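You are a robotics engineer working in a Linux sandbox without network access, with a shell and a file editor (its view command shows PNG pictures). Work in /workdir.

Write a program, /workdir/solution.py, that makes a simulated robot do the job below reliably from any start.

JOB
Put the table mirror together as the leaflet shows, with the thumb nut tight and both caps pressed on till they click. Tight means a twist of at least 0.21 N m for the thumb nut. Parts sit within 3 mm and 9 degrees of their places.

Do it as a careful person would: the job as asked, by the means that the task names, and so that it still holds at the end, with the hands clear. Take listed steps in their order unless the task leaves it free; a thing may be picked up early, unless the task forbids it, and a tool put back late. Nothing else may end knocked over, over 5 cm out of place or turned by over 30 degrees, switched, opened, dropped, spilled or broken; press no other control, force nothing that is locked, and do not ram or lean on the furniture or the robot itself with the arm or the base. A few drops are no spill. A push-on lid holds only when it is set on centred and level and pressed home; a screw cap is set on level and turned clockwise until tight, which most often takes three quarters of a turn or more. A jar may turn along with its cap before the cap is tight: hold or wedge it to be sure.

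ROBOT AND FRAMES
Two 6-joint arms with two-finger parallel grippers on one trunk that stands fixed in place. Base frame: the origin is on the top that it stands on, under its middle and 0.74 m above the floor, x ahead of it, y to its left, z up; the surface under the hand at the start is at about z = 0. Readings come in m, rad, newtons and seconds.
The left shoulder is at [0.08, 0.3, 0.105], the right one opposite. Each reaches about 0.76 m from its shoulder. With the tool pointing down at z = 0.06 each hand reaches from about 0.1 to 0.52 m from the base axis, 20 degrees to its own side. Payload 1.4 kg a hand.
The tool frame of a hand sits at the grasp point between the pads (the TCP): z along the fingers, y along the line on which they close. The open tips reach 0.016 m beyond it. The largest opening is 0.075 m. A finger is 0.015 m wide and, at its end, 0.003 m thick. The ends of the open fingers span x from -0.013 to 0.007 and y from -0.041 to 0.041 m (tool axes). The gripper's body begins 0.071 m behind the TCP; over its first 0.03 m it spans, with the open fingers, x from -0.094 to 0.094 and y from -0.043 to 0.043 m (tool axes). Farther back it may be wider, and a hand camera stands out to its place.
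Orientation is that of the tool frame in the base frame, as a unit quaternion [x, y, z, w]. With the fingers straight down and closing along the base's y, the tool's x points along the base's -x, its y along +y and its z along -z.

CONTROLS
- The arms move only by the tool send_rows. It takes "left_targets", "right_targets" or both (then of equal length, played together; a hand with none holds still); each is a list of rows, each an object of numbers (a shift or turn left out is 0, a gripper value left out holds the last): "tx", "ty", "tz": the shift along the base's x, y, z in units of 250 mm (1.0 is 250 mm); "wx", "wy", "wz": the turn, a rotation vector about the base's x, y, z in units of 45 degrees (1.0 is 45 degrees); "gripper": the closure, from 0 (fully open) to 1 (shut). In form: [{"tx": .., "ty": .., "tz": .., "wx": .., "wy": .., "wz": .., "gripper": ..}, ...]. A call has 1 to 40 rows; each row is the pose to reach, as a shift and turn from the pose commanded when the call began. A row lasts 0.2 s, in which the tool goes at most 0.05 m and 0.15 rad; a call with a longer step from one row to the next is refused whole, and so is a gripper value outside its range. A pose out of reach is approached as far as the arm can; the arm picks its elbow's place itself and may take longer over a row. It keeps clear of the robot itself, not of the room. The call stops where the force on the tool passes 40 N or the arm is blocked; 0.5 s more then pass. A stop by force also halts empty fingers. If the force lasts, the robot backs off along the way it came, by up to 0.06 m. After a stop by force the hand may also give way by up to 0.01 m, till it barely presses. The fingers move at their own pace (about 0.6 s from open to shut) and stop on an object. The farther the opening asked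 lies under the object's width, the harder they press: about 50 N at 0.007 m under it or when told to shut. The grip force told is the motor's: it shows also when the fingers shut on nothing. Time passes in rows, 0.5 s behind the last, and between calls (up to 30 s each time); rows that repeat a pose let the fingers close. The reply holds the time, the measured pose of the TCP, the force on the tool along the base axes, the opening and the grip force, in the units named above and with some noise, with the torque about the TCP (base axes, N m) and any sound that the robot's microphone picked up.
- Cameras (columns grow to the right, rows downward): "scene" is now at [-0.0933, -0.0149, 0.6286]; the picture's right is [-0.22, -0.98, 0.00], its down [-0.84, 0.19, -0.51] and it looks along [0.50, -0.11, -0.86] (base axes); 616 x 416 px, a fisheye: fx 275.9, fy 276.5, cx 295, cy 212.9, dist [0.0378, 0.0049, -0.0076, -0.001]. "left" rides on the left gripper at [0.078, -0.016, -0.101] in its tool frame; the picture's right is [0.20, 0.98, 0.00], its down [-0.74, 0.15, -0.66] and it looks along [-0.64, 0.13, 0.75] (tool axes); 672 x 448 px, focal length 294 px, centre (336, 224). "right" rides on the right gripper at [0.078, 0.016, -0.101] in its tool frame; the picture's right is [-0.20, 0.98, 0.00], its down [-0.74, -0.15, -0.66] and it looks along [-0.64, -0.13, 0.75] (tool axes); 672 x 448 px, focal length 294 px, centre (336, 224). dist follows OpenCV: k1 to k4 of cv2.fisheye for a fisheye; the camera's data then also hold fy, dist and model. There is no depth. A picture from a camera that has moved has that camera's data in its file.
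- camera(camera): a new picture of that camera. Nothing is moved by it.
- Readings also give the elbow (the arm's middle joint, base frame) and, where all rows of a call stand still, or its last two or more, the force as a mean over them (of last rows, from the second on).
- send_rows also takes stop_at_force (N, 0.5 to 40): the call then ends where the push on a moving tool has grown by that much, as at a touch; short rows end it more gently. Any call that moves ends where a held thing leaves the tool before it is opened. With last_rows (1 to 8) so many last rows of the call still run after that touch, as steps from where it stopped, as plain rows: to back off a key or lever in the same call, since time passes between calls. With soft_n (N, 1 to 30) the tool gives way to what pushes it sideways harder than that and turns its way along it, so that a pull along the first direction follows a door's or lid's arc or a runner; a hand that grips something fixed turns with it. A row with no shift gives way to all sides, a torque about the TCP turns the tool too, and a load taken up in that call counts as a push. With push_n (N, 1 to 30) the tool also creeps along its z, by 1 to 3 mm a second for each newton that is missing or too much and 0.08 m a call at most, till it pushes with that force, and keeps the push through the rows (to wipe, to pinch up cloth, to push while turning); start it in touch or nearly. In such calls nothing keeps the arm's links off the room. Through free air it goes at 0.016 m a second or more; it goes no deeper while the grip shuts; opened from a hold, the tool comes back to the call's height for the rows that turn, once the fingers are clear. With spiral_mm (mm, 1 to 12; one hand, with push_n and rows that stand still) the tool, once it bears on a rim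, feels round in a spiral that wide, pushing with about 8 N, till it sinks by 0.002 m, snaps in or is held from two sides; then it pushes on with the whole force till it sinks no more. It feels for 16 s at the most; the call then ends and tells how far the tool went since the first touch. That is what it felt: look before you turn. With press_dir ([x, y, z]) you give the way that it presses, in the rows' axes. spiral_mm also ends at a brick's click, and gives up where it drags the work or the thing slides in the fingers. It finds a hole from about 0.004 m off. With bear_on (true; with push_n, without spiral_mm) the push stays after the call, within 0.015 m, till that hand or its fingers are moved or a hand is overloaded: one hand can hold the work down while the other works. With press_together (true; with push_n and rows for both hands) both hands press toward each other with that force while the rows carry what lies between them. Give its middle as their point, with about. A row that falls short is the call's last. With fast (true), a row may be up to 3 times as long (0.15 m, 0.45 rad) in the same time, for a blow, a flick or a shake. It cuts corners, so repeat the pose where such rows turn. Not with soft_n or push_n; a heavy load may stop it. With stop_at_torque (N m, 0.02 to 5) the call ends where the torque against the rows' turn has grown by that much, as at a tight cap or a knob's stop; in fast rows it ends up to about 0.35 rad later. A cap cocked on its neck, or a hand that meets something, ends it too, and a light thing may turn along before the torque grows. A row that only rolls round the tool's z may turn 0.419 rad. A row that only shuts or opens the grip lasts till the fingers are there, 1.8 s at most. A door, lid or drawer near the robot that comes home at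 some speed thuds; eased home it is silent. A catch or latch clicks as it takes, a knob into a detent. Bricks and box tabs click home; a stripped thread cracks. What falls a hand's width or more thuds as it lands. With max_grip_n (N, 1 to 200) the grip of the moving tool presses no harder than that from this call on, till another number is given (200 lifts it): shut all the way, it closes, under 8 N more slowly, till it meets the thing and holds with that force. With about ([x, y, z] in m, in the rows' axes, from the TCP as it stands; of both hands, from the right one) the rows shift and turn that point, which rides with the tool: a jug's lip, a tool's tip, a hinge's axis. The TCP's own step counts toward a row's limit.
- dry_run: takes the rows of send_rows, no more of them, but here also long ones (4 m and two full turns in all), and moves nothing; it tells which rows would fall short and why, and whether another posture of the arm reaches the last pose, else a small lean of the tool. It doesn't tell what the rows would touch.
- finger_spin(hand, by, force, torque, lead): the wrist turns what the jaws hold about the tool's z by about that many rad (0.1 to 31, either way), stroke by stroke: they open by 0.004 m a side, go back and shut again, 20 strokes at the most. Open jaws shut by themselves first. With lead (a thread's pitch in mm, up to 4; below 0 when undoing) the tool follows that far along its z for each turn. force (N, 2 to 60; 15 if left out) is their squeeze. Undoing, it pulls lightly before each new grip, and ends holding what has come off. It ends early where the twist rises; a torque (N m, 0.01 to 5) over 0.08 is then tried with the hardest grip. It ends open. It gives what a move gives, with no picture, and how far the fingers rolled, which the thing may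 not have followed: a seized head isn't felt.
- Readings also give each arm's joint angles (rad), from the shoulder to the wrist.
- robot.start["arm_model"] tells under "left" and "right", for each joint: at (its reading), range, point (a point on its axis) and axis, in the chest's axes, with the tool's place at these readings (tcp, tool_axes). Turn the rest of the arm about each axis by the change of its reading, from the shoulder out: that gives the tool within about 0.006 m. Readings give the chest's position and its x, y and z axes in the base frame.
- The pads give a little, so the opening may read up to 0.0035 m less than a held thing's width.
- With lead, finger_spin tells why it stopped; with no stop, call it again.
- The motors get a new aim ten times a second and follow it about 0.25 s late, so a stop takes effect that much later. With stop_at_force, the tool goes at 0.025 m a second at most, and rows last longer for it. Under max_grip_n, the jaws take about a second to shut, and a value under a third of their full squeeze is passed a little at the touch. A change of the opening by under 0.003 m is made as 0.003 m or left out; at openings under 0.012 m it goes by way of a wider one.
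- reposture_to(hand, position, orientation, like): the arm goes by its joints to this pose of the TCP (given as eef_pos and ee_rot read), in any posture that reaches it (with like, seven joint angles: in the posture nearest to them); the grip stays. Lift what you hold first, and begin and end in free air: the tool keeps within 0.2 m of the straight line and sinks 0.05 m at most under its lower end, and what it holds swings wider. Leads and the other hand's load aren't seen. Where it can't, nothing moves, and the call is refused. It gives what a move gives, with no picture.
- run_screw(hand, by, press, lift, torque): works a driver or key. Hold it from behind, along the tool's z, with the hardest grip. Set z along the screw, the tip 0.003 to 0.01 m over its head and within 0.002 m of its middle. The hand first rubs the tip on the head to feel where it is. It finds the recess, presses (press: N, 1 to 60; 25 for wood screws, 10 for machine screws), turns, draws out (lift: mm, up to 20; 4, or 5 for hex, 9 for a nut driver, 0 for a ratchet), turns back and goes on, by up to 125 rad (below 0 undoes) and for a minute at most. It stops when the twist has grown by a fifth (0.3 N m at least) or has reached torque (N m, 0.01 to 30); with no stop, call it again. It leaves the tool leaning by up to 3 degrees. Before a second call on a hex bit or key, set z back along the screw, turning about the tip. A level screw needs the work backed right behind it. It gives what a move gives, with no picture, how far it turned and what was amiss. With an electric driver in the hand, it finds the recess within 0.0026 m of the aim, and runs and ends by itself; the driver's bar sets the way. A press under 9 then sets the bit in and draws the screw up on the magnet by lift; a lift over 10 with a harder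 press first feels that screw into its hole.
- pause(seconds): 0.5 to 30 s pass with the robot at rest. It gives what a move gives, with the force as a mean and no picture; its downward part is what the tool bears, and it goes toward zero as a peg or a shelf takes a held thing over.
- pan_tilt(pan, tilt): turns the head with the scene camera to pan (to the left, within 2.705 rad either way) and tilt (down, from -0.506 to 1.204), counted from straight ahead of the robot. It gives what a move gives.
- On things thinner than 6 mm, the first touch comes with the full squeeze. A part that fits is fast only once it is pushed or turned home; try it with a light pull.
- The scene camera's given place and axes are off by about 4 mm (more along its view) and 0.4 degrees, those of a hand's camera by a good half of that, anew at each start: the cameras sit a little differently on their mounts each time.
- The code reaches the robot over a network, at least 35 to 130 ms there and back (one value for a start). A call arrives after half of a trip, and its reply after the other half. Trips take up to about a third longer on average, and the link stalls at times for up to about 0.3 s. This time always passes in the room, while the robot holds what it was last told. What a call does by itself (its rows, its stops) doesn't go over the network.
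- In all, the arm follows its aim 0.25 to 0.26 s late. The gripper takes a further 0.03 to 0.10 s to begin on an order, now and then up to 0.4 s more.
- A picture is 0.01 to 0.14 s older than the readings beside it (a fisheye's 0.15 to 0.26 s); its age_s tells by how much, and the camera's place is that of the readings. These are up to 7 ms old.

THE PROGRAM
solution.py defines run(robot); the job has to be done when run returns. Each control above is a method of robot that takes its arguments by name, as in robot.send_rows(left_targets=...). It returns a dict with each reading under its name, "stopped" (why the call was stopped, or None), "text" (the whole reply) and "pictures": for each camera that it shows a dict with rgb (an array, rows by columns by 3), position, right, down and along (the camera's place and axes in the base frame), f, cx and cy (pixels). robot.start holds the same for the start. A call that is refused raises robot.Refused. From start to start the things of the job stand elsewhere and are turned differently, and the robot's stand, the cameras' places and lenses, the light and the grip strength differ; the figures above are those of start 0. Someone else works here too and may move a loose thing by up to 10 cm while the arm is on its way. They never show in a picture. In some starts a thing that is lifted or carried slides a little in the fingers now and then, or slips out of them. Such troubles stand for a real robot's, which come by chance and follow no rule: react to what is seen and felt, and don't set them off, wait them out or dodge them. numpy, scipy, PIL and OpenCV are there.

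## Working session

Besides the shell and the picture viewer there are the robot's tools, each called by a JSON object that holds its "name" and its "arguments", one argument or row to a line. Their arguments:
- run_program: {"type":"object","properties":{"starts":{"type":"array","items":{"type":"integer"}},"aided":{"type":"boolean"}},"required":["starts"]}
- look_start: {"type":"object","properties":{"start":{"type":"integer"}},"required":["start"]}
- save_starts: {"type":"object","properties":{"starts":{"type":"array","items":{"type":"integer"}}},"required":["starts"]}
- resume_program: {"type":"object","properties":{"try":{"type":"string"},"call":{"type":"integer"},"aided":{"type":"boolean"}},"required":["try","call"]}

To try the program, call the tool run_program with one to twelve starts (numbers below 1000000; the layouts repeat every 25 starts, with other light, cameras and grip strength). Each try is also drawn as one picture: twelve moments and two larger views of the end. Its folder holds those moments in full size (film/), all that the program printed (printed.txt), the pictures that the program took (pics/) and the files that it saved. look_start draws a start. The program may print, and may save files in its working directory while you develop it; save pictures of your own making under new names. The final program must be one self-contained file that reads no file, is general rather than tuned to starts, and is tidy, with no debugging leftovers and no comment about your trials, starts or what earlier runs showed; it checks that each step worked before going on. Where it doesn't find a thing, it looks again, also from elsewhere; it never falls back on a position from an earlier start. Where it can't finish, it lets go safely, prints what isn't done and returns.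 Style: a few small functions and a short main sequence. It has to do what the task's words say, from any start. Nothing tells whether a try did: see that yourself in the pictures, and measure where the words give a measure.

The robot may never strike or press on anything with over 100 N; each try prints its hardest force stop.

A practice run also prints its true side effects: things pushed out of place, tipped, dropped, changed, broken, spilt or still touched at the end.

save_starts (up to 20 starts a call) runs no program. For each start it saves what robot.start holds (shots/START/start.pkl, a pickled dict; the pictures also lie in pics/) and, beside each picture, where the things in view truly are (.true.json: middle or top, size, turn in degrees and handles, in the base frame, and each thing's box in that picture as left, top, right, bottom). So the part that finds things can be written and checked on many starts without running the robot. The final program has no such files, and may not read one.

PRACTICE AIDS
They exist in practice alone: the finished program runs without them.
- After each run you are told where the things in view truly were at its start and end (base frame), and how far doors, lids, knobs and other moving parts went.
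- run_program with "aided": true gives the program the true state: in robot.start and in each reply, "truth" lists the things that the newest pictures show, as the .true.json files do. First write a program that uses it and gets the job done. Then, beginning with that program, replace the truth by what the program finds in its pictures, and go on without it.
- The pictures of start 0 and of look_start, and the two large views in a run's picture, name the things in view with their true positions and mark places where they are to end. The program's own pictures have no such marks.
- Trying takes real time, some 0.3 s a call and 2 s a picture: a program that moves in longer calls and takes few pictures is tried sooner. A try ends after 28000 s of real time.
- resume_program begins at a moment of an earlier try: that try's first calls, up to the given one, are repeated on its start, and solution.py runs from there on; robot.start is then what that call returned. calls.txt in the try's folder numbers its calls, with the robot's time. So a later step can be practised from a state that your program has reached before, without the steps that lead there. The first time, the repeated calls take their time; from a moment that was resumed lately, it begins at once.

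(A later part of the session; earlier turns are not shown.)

```bash
cd /workdir && cat src/d_belief.py src/e_vision.py src/f_hand.py
```

```text
# ---------------------------------------------------------------- what is where

class Belief:
    """Kalman filter over a tree of frames and the joints' error terms, six numbers each."""

    def __init__(self):
        self.value, self.parent, self.rows, self.arms = {}, {}, {}, {}
        self.cov = np.zeros((0, 0))

    def define(self, name, value, sigma, parent=None):
        """Enters a frame or term anew, with nothing known of it but this."""
        if name not in self.rows:
            self.rows[name] = slice(len(self.cov), len(self.cov) + 6)
            self.cov = np.pad(self.cov, (0, 6))
        self.value[name], self.parent[name] = value, parent
        self.cov[self.rows[name]] = self.cov[:, self.rows[name]] = 0
        self.loosen(name, sigma)

    def loosen(self, name, sigma, along=np.eye(4)):
        """Allows for an unseen motion of a frame, about and along the axes of a pose within it."""
        self.cov[self.rows[name], self.rows[name]] += covariance(sigma, along)

    def fade(self, name, kept, sigma, home=np.eye(4)):
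        """Lets a frame drift toward a new random pose within its play."""
        self.value[name] = home @ frame(*np.split(unframe(inv(home) @ self.value[name]) * kept, 2))
        self.cov[self.rows[name]] *= kept
        self.cov[:, self.rows[name]] *= kept
        self.loosen(name, sigma * np.sqrt(1 - kept ** 2))

    def locate(self, name):
        """Pose of a frame in the room, and how it depends on the filter's state."""
        if name is None:
            return np.eye(4), np.zeros((6, len(self.cov)))
        pose, jacobian = self.locate(self.parent[name])
        if name in self.arms:
            arm = self.arms[name]
            q = arm.q + arm.bend(arm.q)
            tool = arm.forward(q)
            pose, jacobian, joints = pose @ tool, adjoint(inv(tool)) @ jacobian, arm.jacobian(q)
            for term, factor in arm.terms(arm.q):
                jacobian[:, self.rows[term]] += joints * factor
        jacobian = adjoint(inv(self.value[name])) @ jacobian
        jacobian[:, self.rows[name]] += np.eye(6)
        return pose @ self.value[name], jacobian

    def pose(self, name):
        return self.locate(name)[0]

    def relate(self, origin, name):
        """Pose of one frame as seen from another, and how it depends on the state."""
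        (a, by_a), (b, by_b) = self.locate(origin), self.locate(name)
        return inv(a) @ b, by_b - adjoint(inv(b) @ a) @ by_a

    def doubt(self, origin, name):
        jacobian = self.relate(origin, name)[1]
        return jacobian @ self.cov @ jacobian.T + 1e-12 * np.eye(6)

    def settle(self, origin, name, pose, information):
        """Takes in a measurement, given the most likely relative pose that follows from it."""
        gain = self.cov @ self.relate(origin, name)[1].T
        doubt = self.doubt(origin, name)
        for _ in range(3):
            change = gain @ np.linalg.solve(doubt, unframe(inv(self.relate(origin, name)[0]) @ pose))
            for key, rows in self.rows.items():
                value, step = self.value[key], change[rows]
                self.value[key] = value + step if value.ndim == 1 else value @ frame(step[:3], step[3:])
        self.cov -= gain @ np.linalg.solve(np.eye(6) + information @ doubt, information) @ gain.T
        self.cov = (self.cov + self.cov.T) / 2

    def insist(self, origin, name, pose, sigma, along=np.eye(4)):
        """Takes in that one frame has this pose as seen from another."""
        now, doubt, noise = self.relate(origin, name)[0], self.doubt(origin, name), covariance(sigma, along)
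        step = doubt @ np.linalg.solve(doubt + noise, unframe(inv(now) @ pose))
        self.settle(origin, name, now @ frame(step[:3], step[3:]), inv(noise))

    def lineage(self, name):
        """A frame and all those that it rides on."""
        return [] if name is None else [name] + self.lineage(self.parent[name])

    def attach(self, name, parent):
        """From now on the frame rides with another parent."""
        pose, jacobian = self.relate(parent, name)
        change = np.eye(len(self.cov))
        change[self.rows[name]] = jacobian
        self.value[name], self.parent[name], self.cov = pose, parent, change @ self.cov @ change.T


# ---------------------------------------------------------------- pictures

# Warmth is log(red / blue) less that of the table: none of a class, full from, full up to, none again.
WARMTH = {"orange": (0.4, 0.8, 9, 10), "wood": (0.3, 0.6, 1.1, 1.5), "cream": (0.06, 0.2, 0.5, 0.7),
          "paper": (0.19, 0.28, 1.5, 2), "grey": (0.02, 0.1, 0.3, 0.45), "metal": (-0.2, -0.1, 0.25, 0.4),
          "table": (-0.25, -0.15, 0.08, 0.18)}
COMPASS = ring(1, 0)[:, :2]
BALL = np.vstack([ring(np.cos(angle), np.sin(angle)) for angle in np.linspace(-1.2, 1.2, 5)])
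# Of the points on a thing's rim: the share that lies on an edge, and their count. Evidence counts all its edges.
Fit = collections.namedtuple("Fit", "pose information share count evidence")


def blocked(solids, pose, points, margin):
    """Which of the camera's sight lines to these points pass through one of the solids."""
    back = inv(pose)
    eye, points, hit = back[:3, 3], carry(back, points), np.zeros(len(points), bool)
    rays = (points - eye) / norm(points - eye, axis=1)[:, None]
    for planes, corners in solids:
        middle = corners.mean(0)
        near = ~hit & (norm(np.cross(rays, middle - eye), axis=1) < norm(corners - middle, axis=1).max() + 2 * MM)
        if near.any():
            a = planes[:, :3] @ eye + planes[:, 3] - margin
            b = points[near] @ planes[:, :3].T + planes[:, 3] - margin
            crossing = a / np.where(a == b, 1e-12, a - b)
            enter = np.where((a > 0) & (b <= 0), crossing, 0).max(1)
            leave = np.where((a <= 0) & (b > 0), crossing, 1).min(1)
            hit[near] = (enter < leave) & ~((a > 0) & (b > 0)).any(1)
    return hit


def read(image, pixels):
    """The image's values at these places."""
    flat = pixels.reshape(-1, 2).astype(np.float32)
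    grid = np.pad(flat, ((0, 1024 - len(flat) % 1024), (0, 0))).reshape(-1, 1024, 2)
    values = cv2.remap(image, grid, None, cv2.INTER_LINEAR, borderMode=cv2.BORDER_REPLICATE)
    return values.reshape((-1,) + image.shape[2:])[:len(flat)].reshape(pixels.shape[:-1] + image.shape[2:])


class View:
    """One picture. Points and poses are given in its camera's frame."""

    def __init__(self, camera, picture):
        self.camera, self.dist = camera, picture.get("dist")
        self.rgb = picture["rgb"].astype(np.float32)
        self.focal = np.array([picture["f"], picture.get("fy", picture["f"])])
        self.centre = np.array([picture["cx"], picture["cy"]]) - 0.5
        self.smooth = cv2.GaussianBlur(self.rgb, (0, 0), 0.7)
        self.warmth = np.log((self.smooth[..., 0] + 4) / (self.smooth[..., 2] + 4))
        self.things, self.balls, self.slopes, self.colours = {}, np.zeros((0, 4)), {}, {}

    def project(self, points):
        radius = norm(points[..., :2], axis=-1, keepdims=True) + 1e-9
        angle = np.minimum(np.arctan2(radius, points[..., 2:]), 1.45)
        bent = np.tan(angle) if self.dist is None else angle * np.polyval([*self.dist[::-1], 1], angle ** 2)
        return points[..., :2] / radius * bent * self.focal + self.centre

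    def inside(self, pixels):
        return ((pixels > 3) & (pixels < np.array(self.rgb.shape[1::-1]) - 4)).all(-1)

    def likeness(self, colour):
        if colour not in self.colours:
            self.colours[colour] = np.interp(self.warmth, WARMTH[colour], [0, 1, 1, 0]).astype(np.float32)
        return self.colours[colour]

    def slope(self, pixels, normals, blur):
        """Strength of the colour change across and along edges with these normals."""
        if blur not in self.slopes:
            image = cv2.GaussianBlur(self.rgb, (0, 0), blur)
            self.slopes[blur] = [cv2.Sobel(image, cv2.CV_32F, k, 1 - k) / 8 for k in (1, 0)]
        gx, gy = (read(image, pixels) for image in self.slopes[blur])
        nx, ny = normals[..., :1], normals[..., 1:]
        return norm(gx * nx + gy * ny, axis=-1), norm(gx * ny - gy * nx, axis=-1)

    def visible(self, points, name=None, pose=None):
        """Which points show, with the named thing at this pose and all else where it is believed."""
        shows = self.inside(self.project(points)) & (points[:, 2] > 0.03)
        length = norm(points, axis=1)[:, None]
        along = np.clip(points / length @ self.balls[:, :3].T, 0, length)
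        shows &= (norm(self.balls[:, :3], axis=1) ** 2 - along * (2 * points / length @ self.balls[:, :3].T - along)
                  > self.balls[:, 3] ** 2).all(1)
        for other, place in self.things.items():
            if other != name and shows.any():
                shows[shows] = ~blocked(shape_of(other).solids, place, points[shows], 0.3 * MM)
        if name is not None and shows.any():
            shows[shows] = ~blocked(shape_of(name).solids, pose, points[shows], -0.2 * MM)
        return shows

    def presence(self, name):
        """How much of what should show of a thing has its colour; 1 if hardly any of it should show."""
        shape = shape_of(name)
        points = carry(self.things[name], shape.paint[::len(shape.paint) // 300 + 1])
        points = points[self.visible(points, name, self.things[name])]
        return read(self.likeness(shape.colour), self.project(points)).mean() if len(points) > 15 else 1

    def cover(self):
        """Where the robot and the known things fill the picture."""
        cover = np.pad(np.zeros_like(self.warmth)[1:-1, 1:-1], 1, constant_values=1)
        hulls = [carry(pose, corners) for name, pose in self.things.items() for _, corners in shape_of(name).solids]
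        hulls = [(hull[::len(hull) // 12 + 1, None] + hull).reshape(-1, 3) / 2 if len(hull) < 20 else hull for hull in hulls]
        for points in hulls + [ball[:3] + ball[3] * BALL for ball in self.balls]:
            if points[:, 2].max() > 0.02:
                cv2.fillConvexPoly(cover, cv2.convexHull(np.int32(self.project(points[points[:, 2] > 0.02]).round())), 1)
        return cover

    def rater(self, name):
        """Gives a function that tells how much the picture looks like a thing at a pose, shifted in many ways."""
        shape, cover = shape_of(name), self.cover()
        like = self.likeness({"grey": "metal"}.get(shape.colour, shape.colour))
        inner = like * (1 - cover) + 0.3 * cover
        outer = np.maximum(self.likeness("table"), 0.8 * (1 - like))
        paint = shape.paint[np.random.default_rng(0).integers(len(shape.paint), size=60)]

        def rate(pose, shifts):
            rating, live = np.zeros(len(shifts)), np.arange(len(shifts))
            for count in (3, 10, 60):
                pixels = self.project(shifts[live, None] + carry(pose, paint[:count]))
                filled = read(inner, pixels).mean(1)
                live, pixels, filled = (values[filled > 0.4] for values in (live, pixels, filled))
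            colour = np.median(read(self.smooth, pixels), axis=1)[:, None, None]
            pixels = self.project(shifts[live, None] + carry(pose, shape.hull))
            gap = np.maximum(2.5, shape.grain * self.focal[0] / norm(shifts[live] + pose[:3, 3], axis=1))
            rim = np.take_along_axis(pixels, np.argmax(pixels @ COMPASS.T, 1)[..., None], 1) + COMPASS * gap[:, None, None]
            sides = np.roll(rim, -1, 1) - rim
            rim, length = rim[:, :, None] + sides[:, :, None] * [[0.15], [0.5], [0.85]], norm(sides, axis=-1)
            contrast = np.clip(abs(np.log((colour + 8) / (read(self.smooth, rim) + 8))).max(-1) / 0.12, 0, 1)
            apart = np.where(read(cover, rim) > 0.5, 0.6, read(outer, rim) * contrast).mean(-1)
            rating[live] = filled * ((apart * length).sum(1) / length.sum(1)) ** 2
            return rating

        return rate

    def outline(self, name, pose):
        """Points on a thing's visible edges, their normals in the picture, and which are its painted rim."""
        shape = shape_of(name)
        facing = np.einsum("eij,ej->ei", shape.faces, inv(pose)[:3, 3] - shape.edges[:, 0])
        ends = self.project(carry(pose, shape.edges))
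        length = np.minimum(norm(ends[:, 1] - ends[:, 0], axis=1), 400) * (facing.prod(1) <= 0)
        total = np.cumsum(length)
        marks = np.arange(0.5, total[-1], max(1.5, total[-1] / 1000))
        edge = np.searchsorted(total, marks)
        run = shape.edges[edge, 1] - shape.edges[edge, 0]
        points = shape.edges[edge, 1] - run * ((total[edge] - marks) / length[edge])[:, None]
        shows = np.flatnonzero(self.visible(carry(pose, points), name, pose))
        shows = shows[::len(shows) // 300 + 1]
        edge, run, points = edge[shows], run[shows], points[shows]
        seen = carry(pose, points)
        aside = np.cross(seen, run @ pose[:3, :3].T)
        aside *= (norm(seen, axis=1) / norm(aside, axis=1) / self.focal[0])[:, None]
        left, right = (blocked(shape.solids, pose, 3 * (seen + k * aside), 0) for k in (-1, 1))
        ahead = self.project(carry(pose, points + 1e-3 * run)) - self.project(seen)
        normals = ahead[:, ::-1] * [1, -1] / norm(ahead, axis=1)[:, None]
        outward = np.sum(normals * (self.project(seen + aside) - self.project(seen)), 1) * (0.5 - right)
        return points, normals * np.where(outward < 0, -1, 1)[:, None], ~(left & right) & shape.painted[edge]

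    def motion(self, points, pose):
        """Pixels of a thing's points, and how they move with a small motion of the thing."""
        pixels = self.project(carry(pose, points))
        nudged = self.project(carry(pose @ frame(np.eye(6, 3) * 1e-6, np.eye(6, 3, -3) * 1e-6), points))
        return pixels, np.moveaxis(nudged - pixels, 0, -1) * 1e6

    def align(self, name, pose, doubt, points, normals, rim):
        """A rough pose by trying many within the doubt; also how many pixels it may still be off."""
        few = slice(None, None, len(points) // 80 + 1)
        (pixels, motion), normals, rim = self.motion(points[few], pose), normals[few], rim[few]
        root, colour = np.linalg.cholesky(doubt), shape_of(name).colour
        reach = np.median(norm(motion @ root, axis=(1, 2)))
        draws, best = np.random.default_rng(0).normal(size=(900, 6)) * 1.3, np.zeros(6)
        draws[0], share = 0, 1
        while reach * share > 1.5:
            blur = min(4, round(reach * share / 6 + 0.8))
            tries = best + share * draws
            moved = pixels + np.moveaxis(motion @ root @ tries.T, -1, 0)
            across, along = self.slope(moved, normals, blur)
            score = np.clip((across - along) * blur / 8, 0, 1)
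            if colour:
                like = self.likeness(colour)
                score += rim * (read(like, moved - normals * (blur + 1)) - read(like, moved + normals * (blur + 1)) / 2)
            best, share = tries[np.argmax(score.mean(1) - 0.004 * (tries ** 2).sum(1))], share * 0.4
        return pose @ frame(*np.split(root @ best, 2)), min(2 + reach / 2, 5)

    def nearest_edges(self, pixels, normals, reach):
        """Offsets to the likeliest edges along the normals, and how clear these are."""
        steps = np.arange(-reach - 0.5, reach + 0.51, 0.5)
        across, along = self.slope(pixels[:, None] + steps[:, None] * normals[:, None], normals[:, None], 0.6)
        across = cv2.GaussianBlur(across, (3, 1), 0, borderType=cv2.BORDER_REPLICATE)
        before, here, after = across[:, :-2], across[:, 1:-1], across[:, 2:]
        peak = (here > before) & (here >= after) & (here > 2.5) & (along[:, 1:-1] < 0.6 * here)
        best = np.arange(len(pixels)), np.argmax(peak * np.sqrt(here) * np.exp(-1.4 * (steps[1:-1] / reach) ** 2), 1)
        finer = 0.25 * (before - after) / np.minimum(before - 2 * here + after, -1e-6)
        return steps[1:-1][best[1]] + finer[best] * peak[best], (peak * np.minimum(here / 8, 1))[best]

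    def fit(self, name, believed, doubt, start):
        """Fits a thing's edges to the picture, or gives None if hardly any of them should show."""
        drawn, (points, normals, rim) = start, self.outline(name, start)
        if rim.sum() < 12:
            return None
        pose, first = self.align(name, start, doubt, points, normals, rim)
        for reach in (first, first, 3, 2.5, 2, 2)[2 * (first < 3):]:
            if abs(self.project(carry(pose, points)) - self.project(carry(drawn, points))).max() > 1.5:
                drawn, (points, normals, rim) = pose, self.outline(name, pose)
            if rim.sum() < 12:
                return None
            pixels, motion = self.motion(points, pose)
            offset, clear = self.nearest_edges(pixels, normals, reach)
            sigma = np.hypot(0.3, 0.15 * MM * self.focal[0] / norm(carry(pose, points.mean(0)[None])))
            weight = clear / (1 + (offset / (0.25 * reach)) ** 2) / sigma ** 2 / (1 + len(points) / 20)
            rows = np.c_[np.einsum("ni,nij->nj", normals, motion), rim, offset]
            sums = rows.T @ (rows * weight[:, None])
            sums -= np.outer(sums[6], sums[6]) / (sums[6, 6] + 0.25 ** -2)  # blur may swell or shrink the rim
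            information, stiffness = sums[:6, :6], inv(doubt)
            step = np.linalg.solve(information + stiffness, sums[:6, 7] - stiffness @ unframe(inv(believed) @ pose))
            pose = pose @ frame(step[:3], step[3:])
        found = (clear > 0) * np.clip(2 - 1.6 * abs(offset - rows[:, :6] @ step), 0, 1)
        return Fit(pose, information, found[rim].mean(), rim.sum(), np.sum(found - 0.4))


def between(stops, count):
    """Evenly spaced points from each stop to the next."""
    return np.vstack([np.linspace(a, b, count) for a, b in zip(stops, stops[1:])])


# Balls (middle and radius) that cover the gripper behind its fingers, and the mast of the head.
PALM = np.array([(x, y, -85, 17) for x in (-80, -55, -30, -5) for y in (-27, -9, 9, 27)]
                + [(-44, 0, -115, 36), (-44, 0, -145, 36), (15, 0, -112, 20), (45, 0, -116, 20)]) * MM
MAST = np.linspace((0, 0, 0, 0.035), (-0.08, 0, 0.4, 0.03), 12)
FINGER_POINTS = np.vstack([between(np.r_[loop, loop[:1]], 2 + int(np.ptp(loop[:, 0]) / 12))
                           for loop in between(FINGER_LOOPS, 3).reshape(-1, 4, 3)[1::2]]) * MM
PLAY = spread(0.4, 0.08)
REACH = np.array([0.4, 0.4, 0.35, 0.25, 0.2, 0.12])  # about how far a turn of each joint moves the hand


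def closure(opening):
    return float(np.clip(1 - opening / OPEN, 0, 1))


class Arm(Linkage):
    """One arm with its gripper. q are its readings; angles are what the joints truly have."""

    def __init__(self, start, side, belief):
        super().__init__(start, side)
        self.side, self.belief, self.held = side, belief, None
        self.q, self.opening = self.inverse(self.start_tool), start[side + "_grip_width"]
        self.heading, self.slack, self.pressed = np.zeros(6), np.zeros(6), np.zeros(6)
        picture = start["pictures"][side]
        self.mount = inv(self.start_tool) @ camera_pose(picture)
        belief.arms[side] = self
        belief.define(side + " base", frame(), spread(0, 0))
        belief.loosen(side + " base", spread(3, [0.7, 1.2, 0.7]), frame(self.pivots[0]))
        belief.define(side + " offset", np.zeros(6), np.full(6, 0.025))
        belief.define(side + " sag", np.array([0, 0.9, 2, 4, 6, 1]) * 1e-3, np.array([0.1, 1, 1, 3, 3, 1]) * 1e-3)
        belief.define(side + " slack", -np.array([2.5, 0.8, 0.5, 0.5, 1, 1]) * 1e-3, np.r_[1.5, [0.7] * 5] * 1e-3)
        belief.define(side, frame(), PLAY, side + " base")
        belief.define(side + " camera", self.mount, spread(2, 0.3), side)
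        belief.define("hand " + side, frame(), spread(0.15, 0.1), side)

    def terms(self, q):
        return (self.side + " offset", 1), (self.side + " sag", self.gravity(q)), (self.side + " slack", self.slack)

    def bend(self, q):
        """True joint angles less the readings."""
        return sum(self.belief.value[term] * factor for term, factor in self.terms(q))

    def angles(self):
        return self.q + self.bend(self.q)

    def tool_at(self, angles):
        return self.belief.value[self.side + " base"] @ self.forward(angles) @ self.belief.value[self.side]

    def solve(self, tool):
        return self.inverse(inv(self.belief.value[self.side + " base"]) @ tool @ inv(self.belief.value[self.side]))

    def room_to_move(self, angles):
        return self.leeway(angles - self.bend(self.q))

    def moved(self, q):
        """Takes in new readings."""
        change, self.q = q - self.q, q
        self.slack = np.clip(self.slack + change / np.maximum(-self.belief.value[self.side + " slack"], 1e-3), -1, 1)
        self.belief.fade(self.side, np.exp(-min(norm(change), 0.01) * 8 - norm(change) * 3), PLAY)

    def balls(self, angles):
        """Middles and radii of balls over base and upper arm (8), forearm (8), wrist, palm and camera."""
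        links, share = self.links(angles), np.eye(6)
        limbs = np.r_[share[:1], between(share[1:4], 7), share[4:5]] @ carry(links, self.pivots[:, None])[..., 0, :]
        motor = carry(links[..., 3, :, :], self.pivots[4:5] + 0.07 * X)
        hand = np.r_[PALM, np.c_[carry(self.mount, square(9, 9, -12) * MM), [14 * MM] * 4]]
        middles = np.concatenate([limbs, motor, carry(self.tool_at(angles), hand[:, :3])], -2)
        return middles, np.r_[[0.05] * 8, [0.042] * 8, 0.035, hand[:, 3]]
```

```bash
cd /workdir && cat src/g_world.py
```

```text
# ---------------------------------------------------------------- the world

LOOSE = ("foot", "crossbar", "column", "cap 1", "cap 2", "nut")
FIXED = ("leaflet", "rack", "holder")
STORED = {"post 1": ("holder", frame([0.033, 0, 0.008])), "post 2": ("holder", frame([-0.033, 0, 0.008])),
          "mirror": ("rack", frame(Z * 0.08))}
WIDTH = {"foot": 10, "column": 25.5, "crossbar": 23, "nut": 29, "post": 16, "mirror": 12.6, "cap": 22.8}
IN_STAND, SEATED = spread([0.6, 0.4, 0.3], [1, 0.6, 0.7]), spread([0.5, 0.5, 1.2], [1.5, 1.5, 2.5])
ON_TABLE = spread([3, 3, 0.1], [0.1, 0.1, 3])
PADS = frame(Z * 8 * MM)
PARK = np.array([0, -0.6, 1.75, 1.45, np.pi / 2, 0])
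ABSENT = 0.3  # a thing is gone if less than this share of it shows in its colour


class World:
    """The robot with all that it knows of the room."""

    def __init__(self, robot):
        self.robot, self.belief, self.rng = robot, Belief(), np.random.default_rng(0)
        self.arms = {side: Arm(robot.start, side, self.belief) for side in SIDES}
        self.missing, self.unsure, self.handled, self.done = set(LOOSE + FIXED), set(), set(), set()
        self.places = [arm.start_tool[:3, 3] for arm in self.arms.values()] + [(-0.1, 0.35, 0), (-0.1, -0.35, 0)]
        self.tints, self.plays, self.clicked, self.setbacks = {}, {}, False, 0
        self.belief.define("head", frame(), spread(0, 0))
        self.belief.define("scene camera", frame(), spread([4, 4, 6], 0.5), "head")
        for name in FIXED + LOOSE:
            self.put(name, frame())
        for name, (stand, pose) in STORED.items():
            self.mount(name, stand, pose)

    def poses(self, *without):
        """Where all things are that have been found."""
        return {name: self.belief.pose(name) for name in (*FIXED, *LOOSE, *STORED)
                if name not in without and self.missing.isdisjoint(self.belief.lineage(name))}

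    def offset(self, name, goal):
        return unframe(inv(goal) @ self.belief.pose(name))

    def holder(self):
        return next((arm for arm in self.arms.values() if arm.held), None)

    def partner(self, arm):
        return self.arms[SIDES[arm.side == "left"]]

    def put(self, name, pose, sigma=ON_TABLE):
        """Enters a thing as resting on the table."""
        self.belief.define(name, pose, spread(0, 0))
        self.belief.loosen(name, sigma, level(pose))

    def mount(self, name, parent, pose):
        """Enters a thing as sitting on another, with some play."""
        self.plays[name] = IN_STAND if parent in FIXED else SEATED, pose
        self.belief.define(name, pose, self.plays[name][0], parent)

    def lose(self, name):
        self.put(name, self.belief.pose(name))
        self.missing.add(name)
        self.unsure.discard(name)
        if not any(name in self.belief.lineage(step)[1:] for step in self.done):
            self.done.discard(name)

    def unsettle(self, name, size):
        """Allows for a thing to have slid by about so many millimetres, in the ways that it can."""
        belief, parent, upright = self.belief, self.belief.parent[name], level(self.belief.pose(name))
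        if parent in self.arms:
            belief.loosen(name, size * spread([0, 0, 1.5], 0), upright)
            belief.loosen(name, size * spread([0.25, 0.03, 0.25], [0.1, 0.5, 0.1]), inv(belief.value[name]) @ PADS)
        elif parent:
            belief.fade(name, 1 / (1 + size ** 2), *self.plays[name])
        else:
            belief.loosen(name, size * spread([1, 1, 0], [0, 0, 1.5]), upright)

    def jostle(self, size):
        """Allows for the foot to have been pushed, and for the posts on it to have shifted in their play."""
        for name in {"foot", "post 1", "post 2"} & self.done:
            self.unsettle(name, size)

    # ------------------------------------------------------------ seeing

    def view(self, camera, picture=None):
        """Makes a picture ready for measuring, with all that may hide a thing in it."""
        picture = picture or self.robot.camera(camera=camera)["pictures"][camera]
        belief, view = self.belief, View(camera + " camera", picture)
        told = camera_pose(picture)
        if camera == "scene" and norm(unframe(inv(told) @ belief.value["head"])) > 2e-3:
            belief.define("head", told, spread(1, 0.15))
        self.arrange(view)
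        if camera not in self.tints:
            table = np.mgrid[0.1:0.55:0.01, -0.35:0.35:0.01, 0:1].reshape(3, -1).T
            table = carry(inv(view.pose), table)
            self.tints[camera] = np.percentile(read(view.warmth, view.project(table[view.visible(table)])), 30)
        view.warmth -= self.tints[camera]
        return view

    def arrange(self, view, posture=None):
        """Tells a view where everything is; with a posture, as its own arm would see it from there."""
        own = self.arms.get(kind(view.camera))
        view.pose = self.belief.pose(view.camera) if posture is None else own.tool_at(posture) @ own.mount
        back = inv(view.pose)
        view.things = {name: back @ pose for name, pose in {**self.poses(), "stand": frame()}.items()}
        view.balls = np.c_[carry(back, MAST[:, :3]), MAST[:, 3]]
        for side, arm in self.arms.items():
            angles = posture if arm is own and posture is not None else arm.angles()
            tool = view.things["palm " + side] = back @ arm.tool_at(angles)
            for k, flip in enumerate((np.eye(4), np.diag([1.0, -1, 1, 1]))):
                view.things[f"finger {side} {k}"] = tool @ flip @ frame(Y * arm.opening / 2)
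            middles, radii = arm.balls(angles)
            view.balls = np.r_[view.balls, np.c_[carry(back, middles), radii][:14 if arm is own else None]]

    def measure(self, view, name):
        """Fits one thing. Gives whether it was found, or None where too little of it should show."""
        believed, doubt = self.belief.relate(view.camera, name)[0], self.belief.doubt(view.camera, name)
        swing = np.sqrt(doubt[5, 5])
        fits = [view.fit(name, believed, doubt, believed @ spin(k * swing))
                for k in ((0, -1, 1) if swing > 6 * DEG else (0,))]
        fit = max(filter(None, fits), key=lambda fit: fit.share, default=None)
        if fit and fit.share > 0.62 + 3 / fit.count:
            self.belief.settle(view.camera, name, fit.pose, fit.information)
            self.arrange(view)
            return True
        return False if fit and fit.count > 25 else None

    def measure_all(self, view):
        """Measures the things that are near enough, the most telling first. The fitted mirror swings too freely."""
        distance = {name: norm(view.things[name][:3, 3]) for name in self.poses("leaflet", *self.done & {"mirror"})}
        names = [name for name in distance if distance[name] < max(0.4, 1.6 * view.pose[2, 3])]
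        names.sort(key=lambda name: -len(shape_of(name).paint) / distance[name] ** 2)
        return {name: self.measure(view, name) for name in names}

    def seek(self, view, name):
        """Measures a thing that is not quite where it was believed to be."""
        belief = self.belief
        before = dict(belief.value), belief.cov.copy()
        for size in (3, 9, 20) if belief.parent[name] in self.arms else (3, 9):
            for other in set(belief.lineage(name)) & {*LOOSE, *STORED}:
                self.unsettle(other, size)
            if self.measure(view, name):
                return True
        belief.value, belief.cov = before
        return False

    def look(self, arm, *needed):
        """Measures with a hand's camera, and makes sure that the needed things are still there."""
        view = self.view(arm.side)
        seen = self.measure_all(view)
        for name in dict.fromkeys(needed):
            found = seen.get(name) is False and self.seek(view, name) or seen.get(name)
            loose = found is False and name in (*LOOSE, *STORED) and self.belief.parent[name] is None
            if not found and name != arm.held and view.presence(name) < (0.85 if loose else ABSENT):
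                self.unsure |= set(self.belief.lineage(name)) & {name, "foot"}
                raise Trouble(f"the {name} is not where it should be")

    # ------------------------------------------------------------ moving

    def take(self, reply):
        """Takes in the readings of a reply."""
        self.clicked |= bool(re.search(r"heard:.*(snap|click)", reply["text"]))
        for side, arm in self.arms.items():
            tool = arm.forward(np.array(reply[side + "_joint angles"])[arm.used])
            tool[:3, 3] = reply[side + "_eef_pos"]
            arm.moved(arm.inverse(tool))
            arm.opening = reply[side + "_grip_width"]
        return reply

    def command(self, arm, rows, **options):
        """Sends rows to one arm, and makes sure that it still has what it held."""
        reply = self.take(self.robot.send_rows(**{arm.side + "_targets": rows}, **options))
        if reply["stopped"] or "push_n" in options:
            arm.heading, arm.pressed = np.zeros(6), np.zeros(6)
        if arm.held and arm.opening < 0.4 * WIDTH[kind(arm.held)] * MM:
            name, arm.held = arm.held, None
            self.lose(name)
            raise Trouble(f"the {name} has slipped out of the fingers")
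        if reply["stopped"] and not options:
            raise Trouble(f"the {arm.side} arm was stopped")
        return reply

    def grip(self, arm, opening):
        self.command(arm, [{"gripper": closure(opening)}] * 3)

    def send(self, arm, aims, opening, options):
        """Sends rows through these poses, the first of which is the one now commanded."""
        poses = [aims[0]]
        for aim in aims[1:]:
            poses += list(line(poses[-1], aim, 0.045))
        poses += poses[-1:] * 2
        for first in range(0, len(poses) - 1, 40):
            origin, rows = poses[first], []
            for pose in poses[first + 1:first + 41]:
                row = np.r_[(pose - origin)[:3, 3] / 0.25, unframe(pose @ inv(origin))[3:] / (45 * DEG)]
                rows.append(dict(zip(("tx", "ty", "tz", "wx", "wy", "wz"), row.tolist())))
            if opening is not None:
                rows[0]["gripper"] = closure(opening)
            reply = self.command(arm, rows, **options)
            if reply["stopped"]:
                break
        return reply

    def follow(self, arm, path, opening=None, press=False, **options):
        """Leads an arm through true joint angles, aiming ahead of each joint by its friction."""
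        anchor = arm.angles() + arm.pressed
        path, headings = np.r_[[anchor], path], [arm.heading]
        for angles in path[1:]:
            turned = (abs(angles - anchor) > 5e-4) | ((angles - anchor) * headings[-1] > 0)
            headings.append(np.where(turned, np.sign(angles - anchor), headings[-1]))
            anchor = np.where(turned, angles, anchor)
        slack = self.belief.value[arm.side + " slack"]
        aims = path - arm.bend(path) + slack * (arm.slack - headings) + arm.friction(path) * headings
        reply = self.send(arm, arm.forward(np.clip(aims, *(arm.limits + [0.004, -0.004]).T)), opening, options)
        arm.slack = np.where(abs(np.diff(path, axis=0)).sum(0) > 0.02, headings[-1], arm.slack)
        if not reply["stopped"]:
            if not (press or arm.pressed.any()) and abs(path - path[0]).max() < 0.2:
                overshoot = (arm.angles() - path[-1]) * headings[-1] * (headings[-1] * arm.heading < 0)
                arm.drag *= 1 - np.clip(0.2 * overshoot / arm.friction(path[-1]), -0.2, 0.2)
            arm.heading, arm.pressed = headings[-1], (path[-1] - arm.angles()) * press
        return reply

    def glide(self, arm, goal, pace=0.015, **options):
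        """Moves the tool straight to a true pose."""
        path = arm.solve(line(arm.tool_at(arm.angles() + arm.pressed), goal, pace))
        if arm.room_to_move(path).min() < 0.01:
            raise Trouble(f"the {arm.side} arm is at the end of its reach")
        return self.follow(arm, path, **options)

    def rise(self, arm, height):
        """Lifts the tool straight up, or draws it back along itself where it can go no higher."""
        tool = self.belief.pose(arm.side)
        goals = frame(Z * height) @ tool, tool @ frame(-Z * height)
        self.glide(arm, goals[int(arm.room_to_move(arm.solve(goals[0])) < 0.02)])

    def travel(self, arm, goal, opening=None):
        """Takes an arm round all obstacles to these joint angles."""
        load = arm.held and carry(self.belief.value[arm.held], shape_of(arm.held).points[::12])
        room, widths = Room(self, self.poses(arm.held)), list({arm.opening, opening or arm.opening})
        for margin in (14 * MM, 9 * MM, 5 * MM):
            stops = room.route(arm, goal, widths, load, margin)
            if stops:
                break
        else:
            self.rise(arm, 0.02)
            raise Trouble(f"no free way for the {arm.side} arm")
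        path = []
        for a, b in zip(stops, stops[1:]):
            path += list(np.linspace(a, b, int(norm((b - a) * REACH) / 0.03) + 2)[1:]) + [b]
        if arm.held:
            self.unsettle(arm.held, 3)
        self.follow(arm, path, opening)

    def approach(self, arm, goal, opening=None):
        """The same, with the other arm out of the way."""
        self.park(self.partner(arm))
        self.travel(arm, goal, opening)

    def park(self, *arms):
        for arm in arms or self.arms.values():
            if norm(arm.angles() - PARK) > 0.1:
                if not arm.held and arm.opening < 0.032:
                    self.grip(arm, arm.opening + 0.02)
                self.travel(arm, PARK, None if arm.held else OPEN)
```

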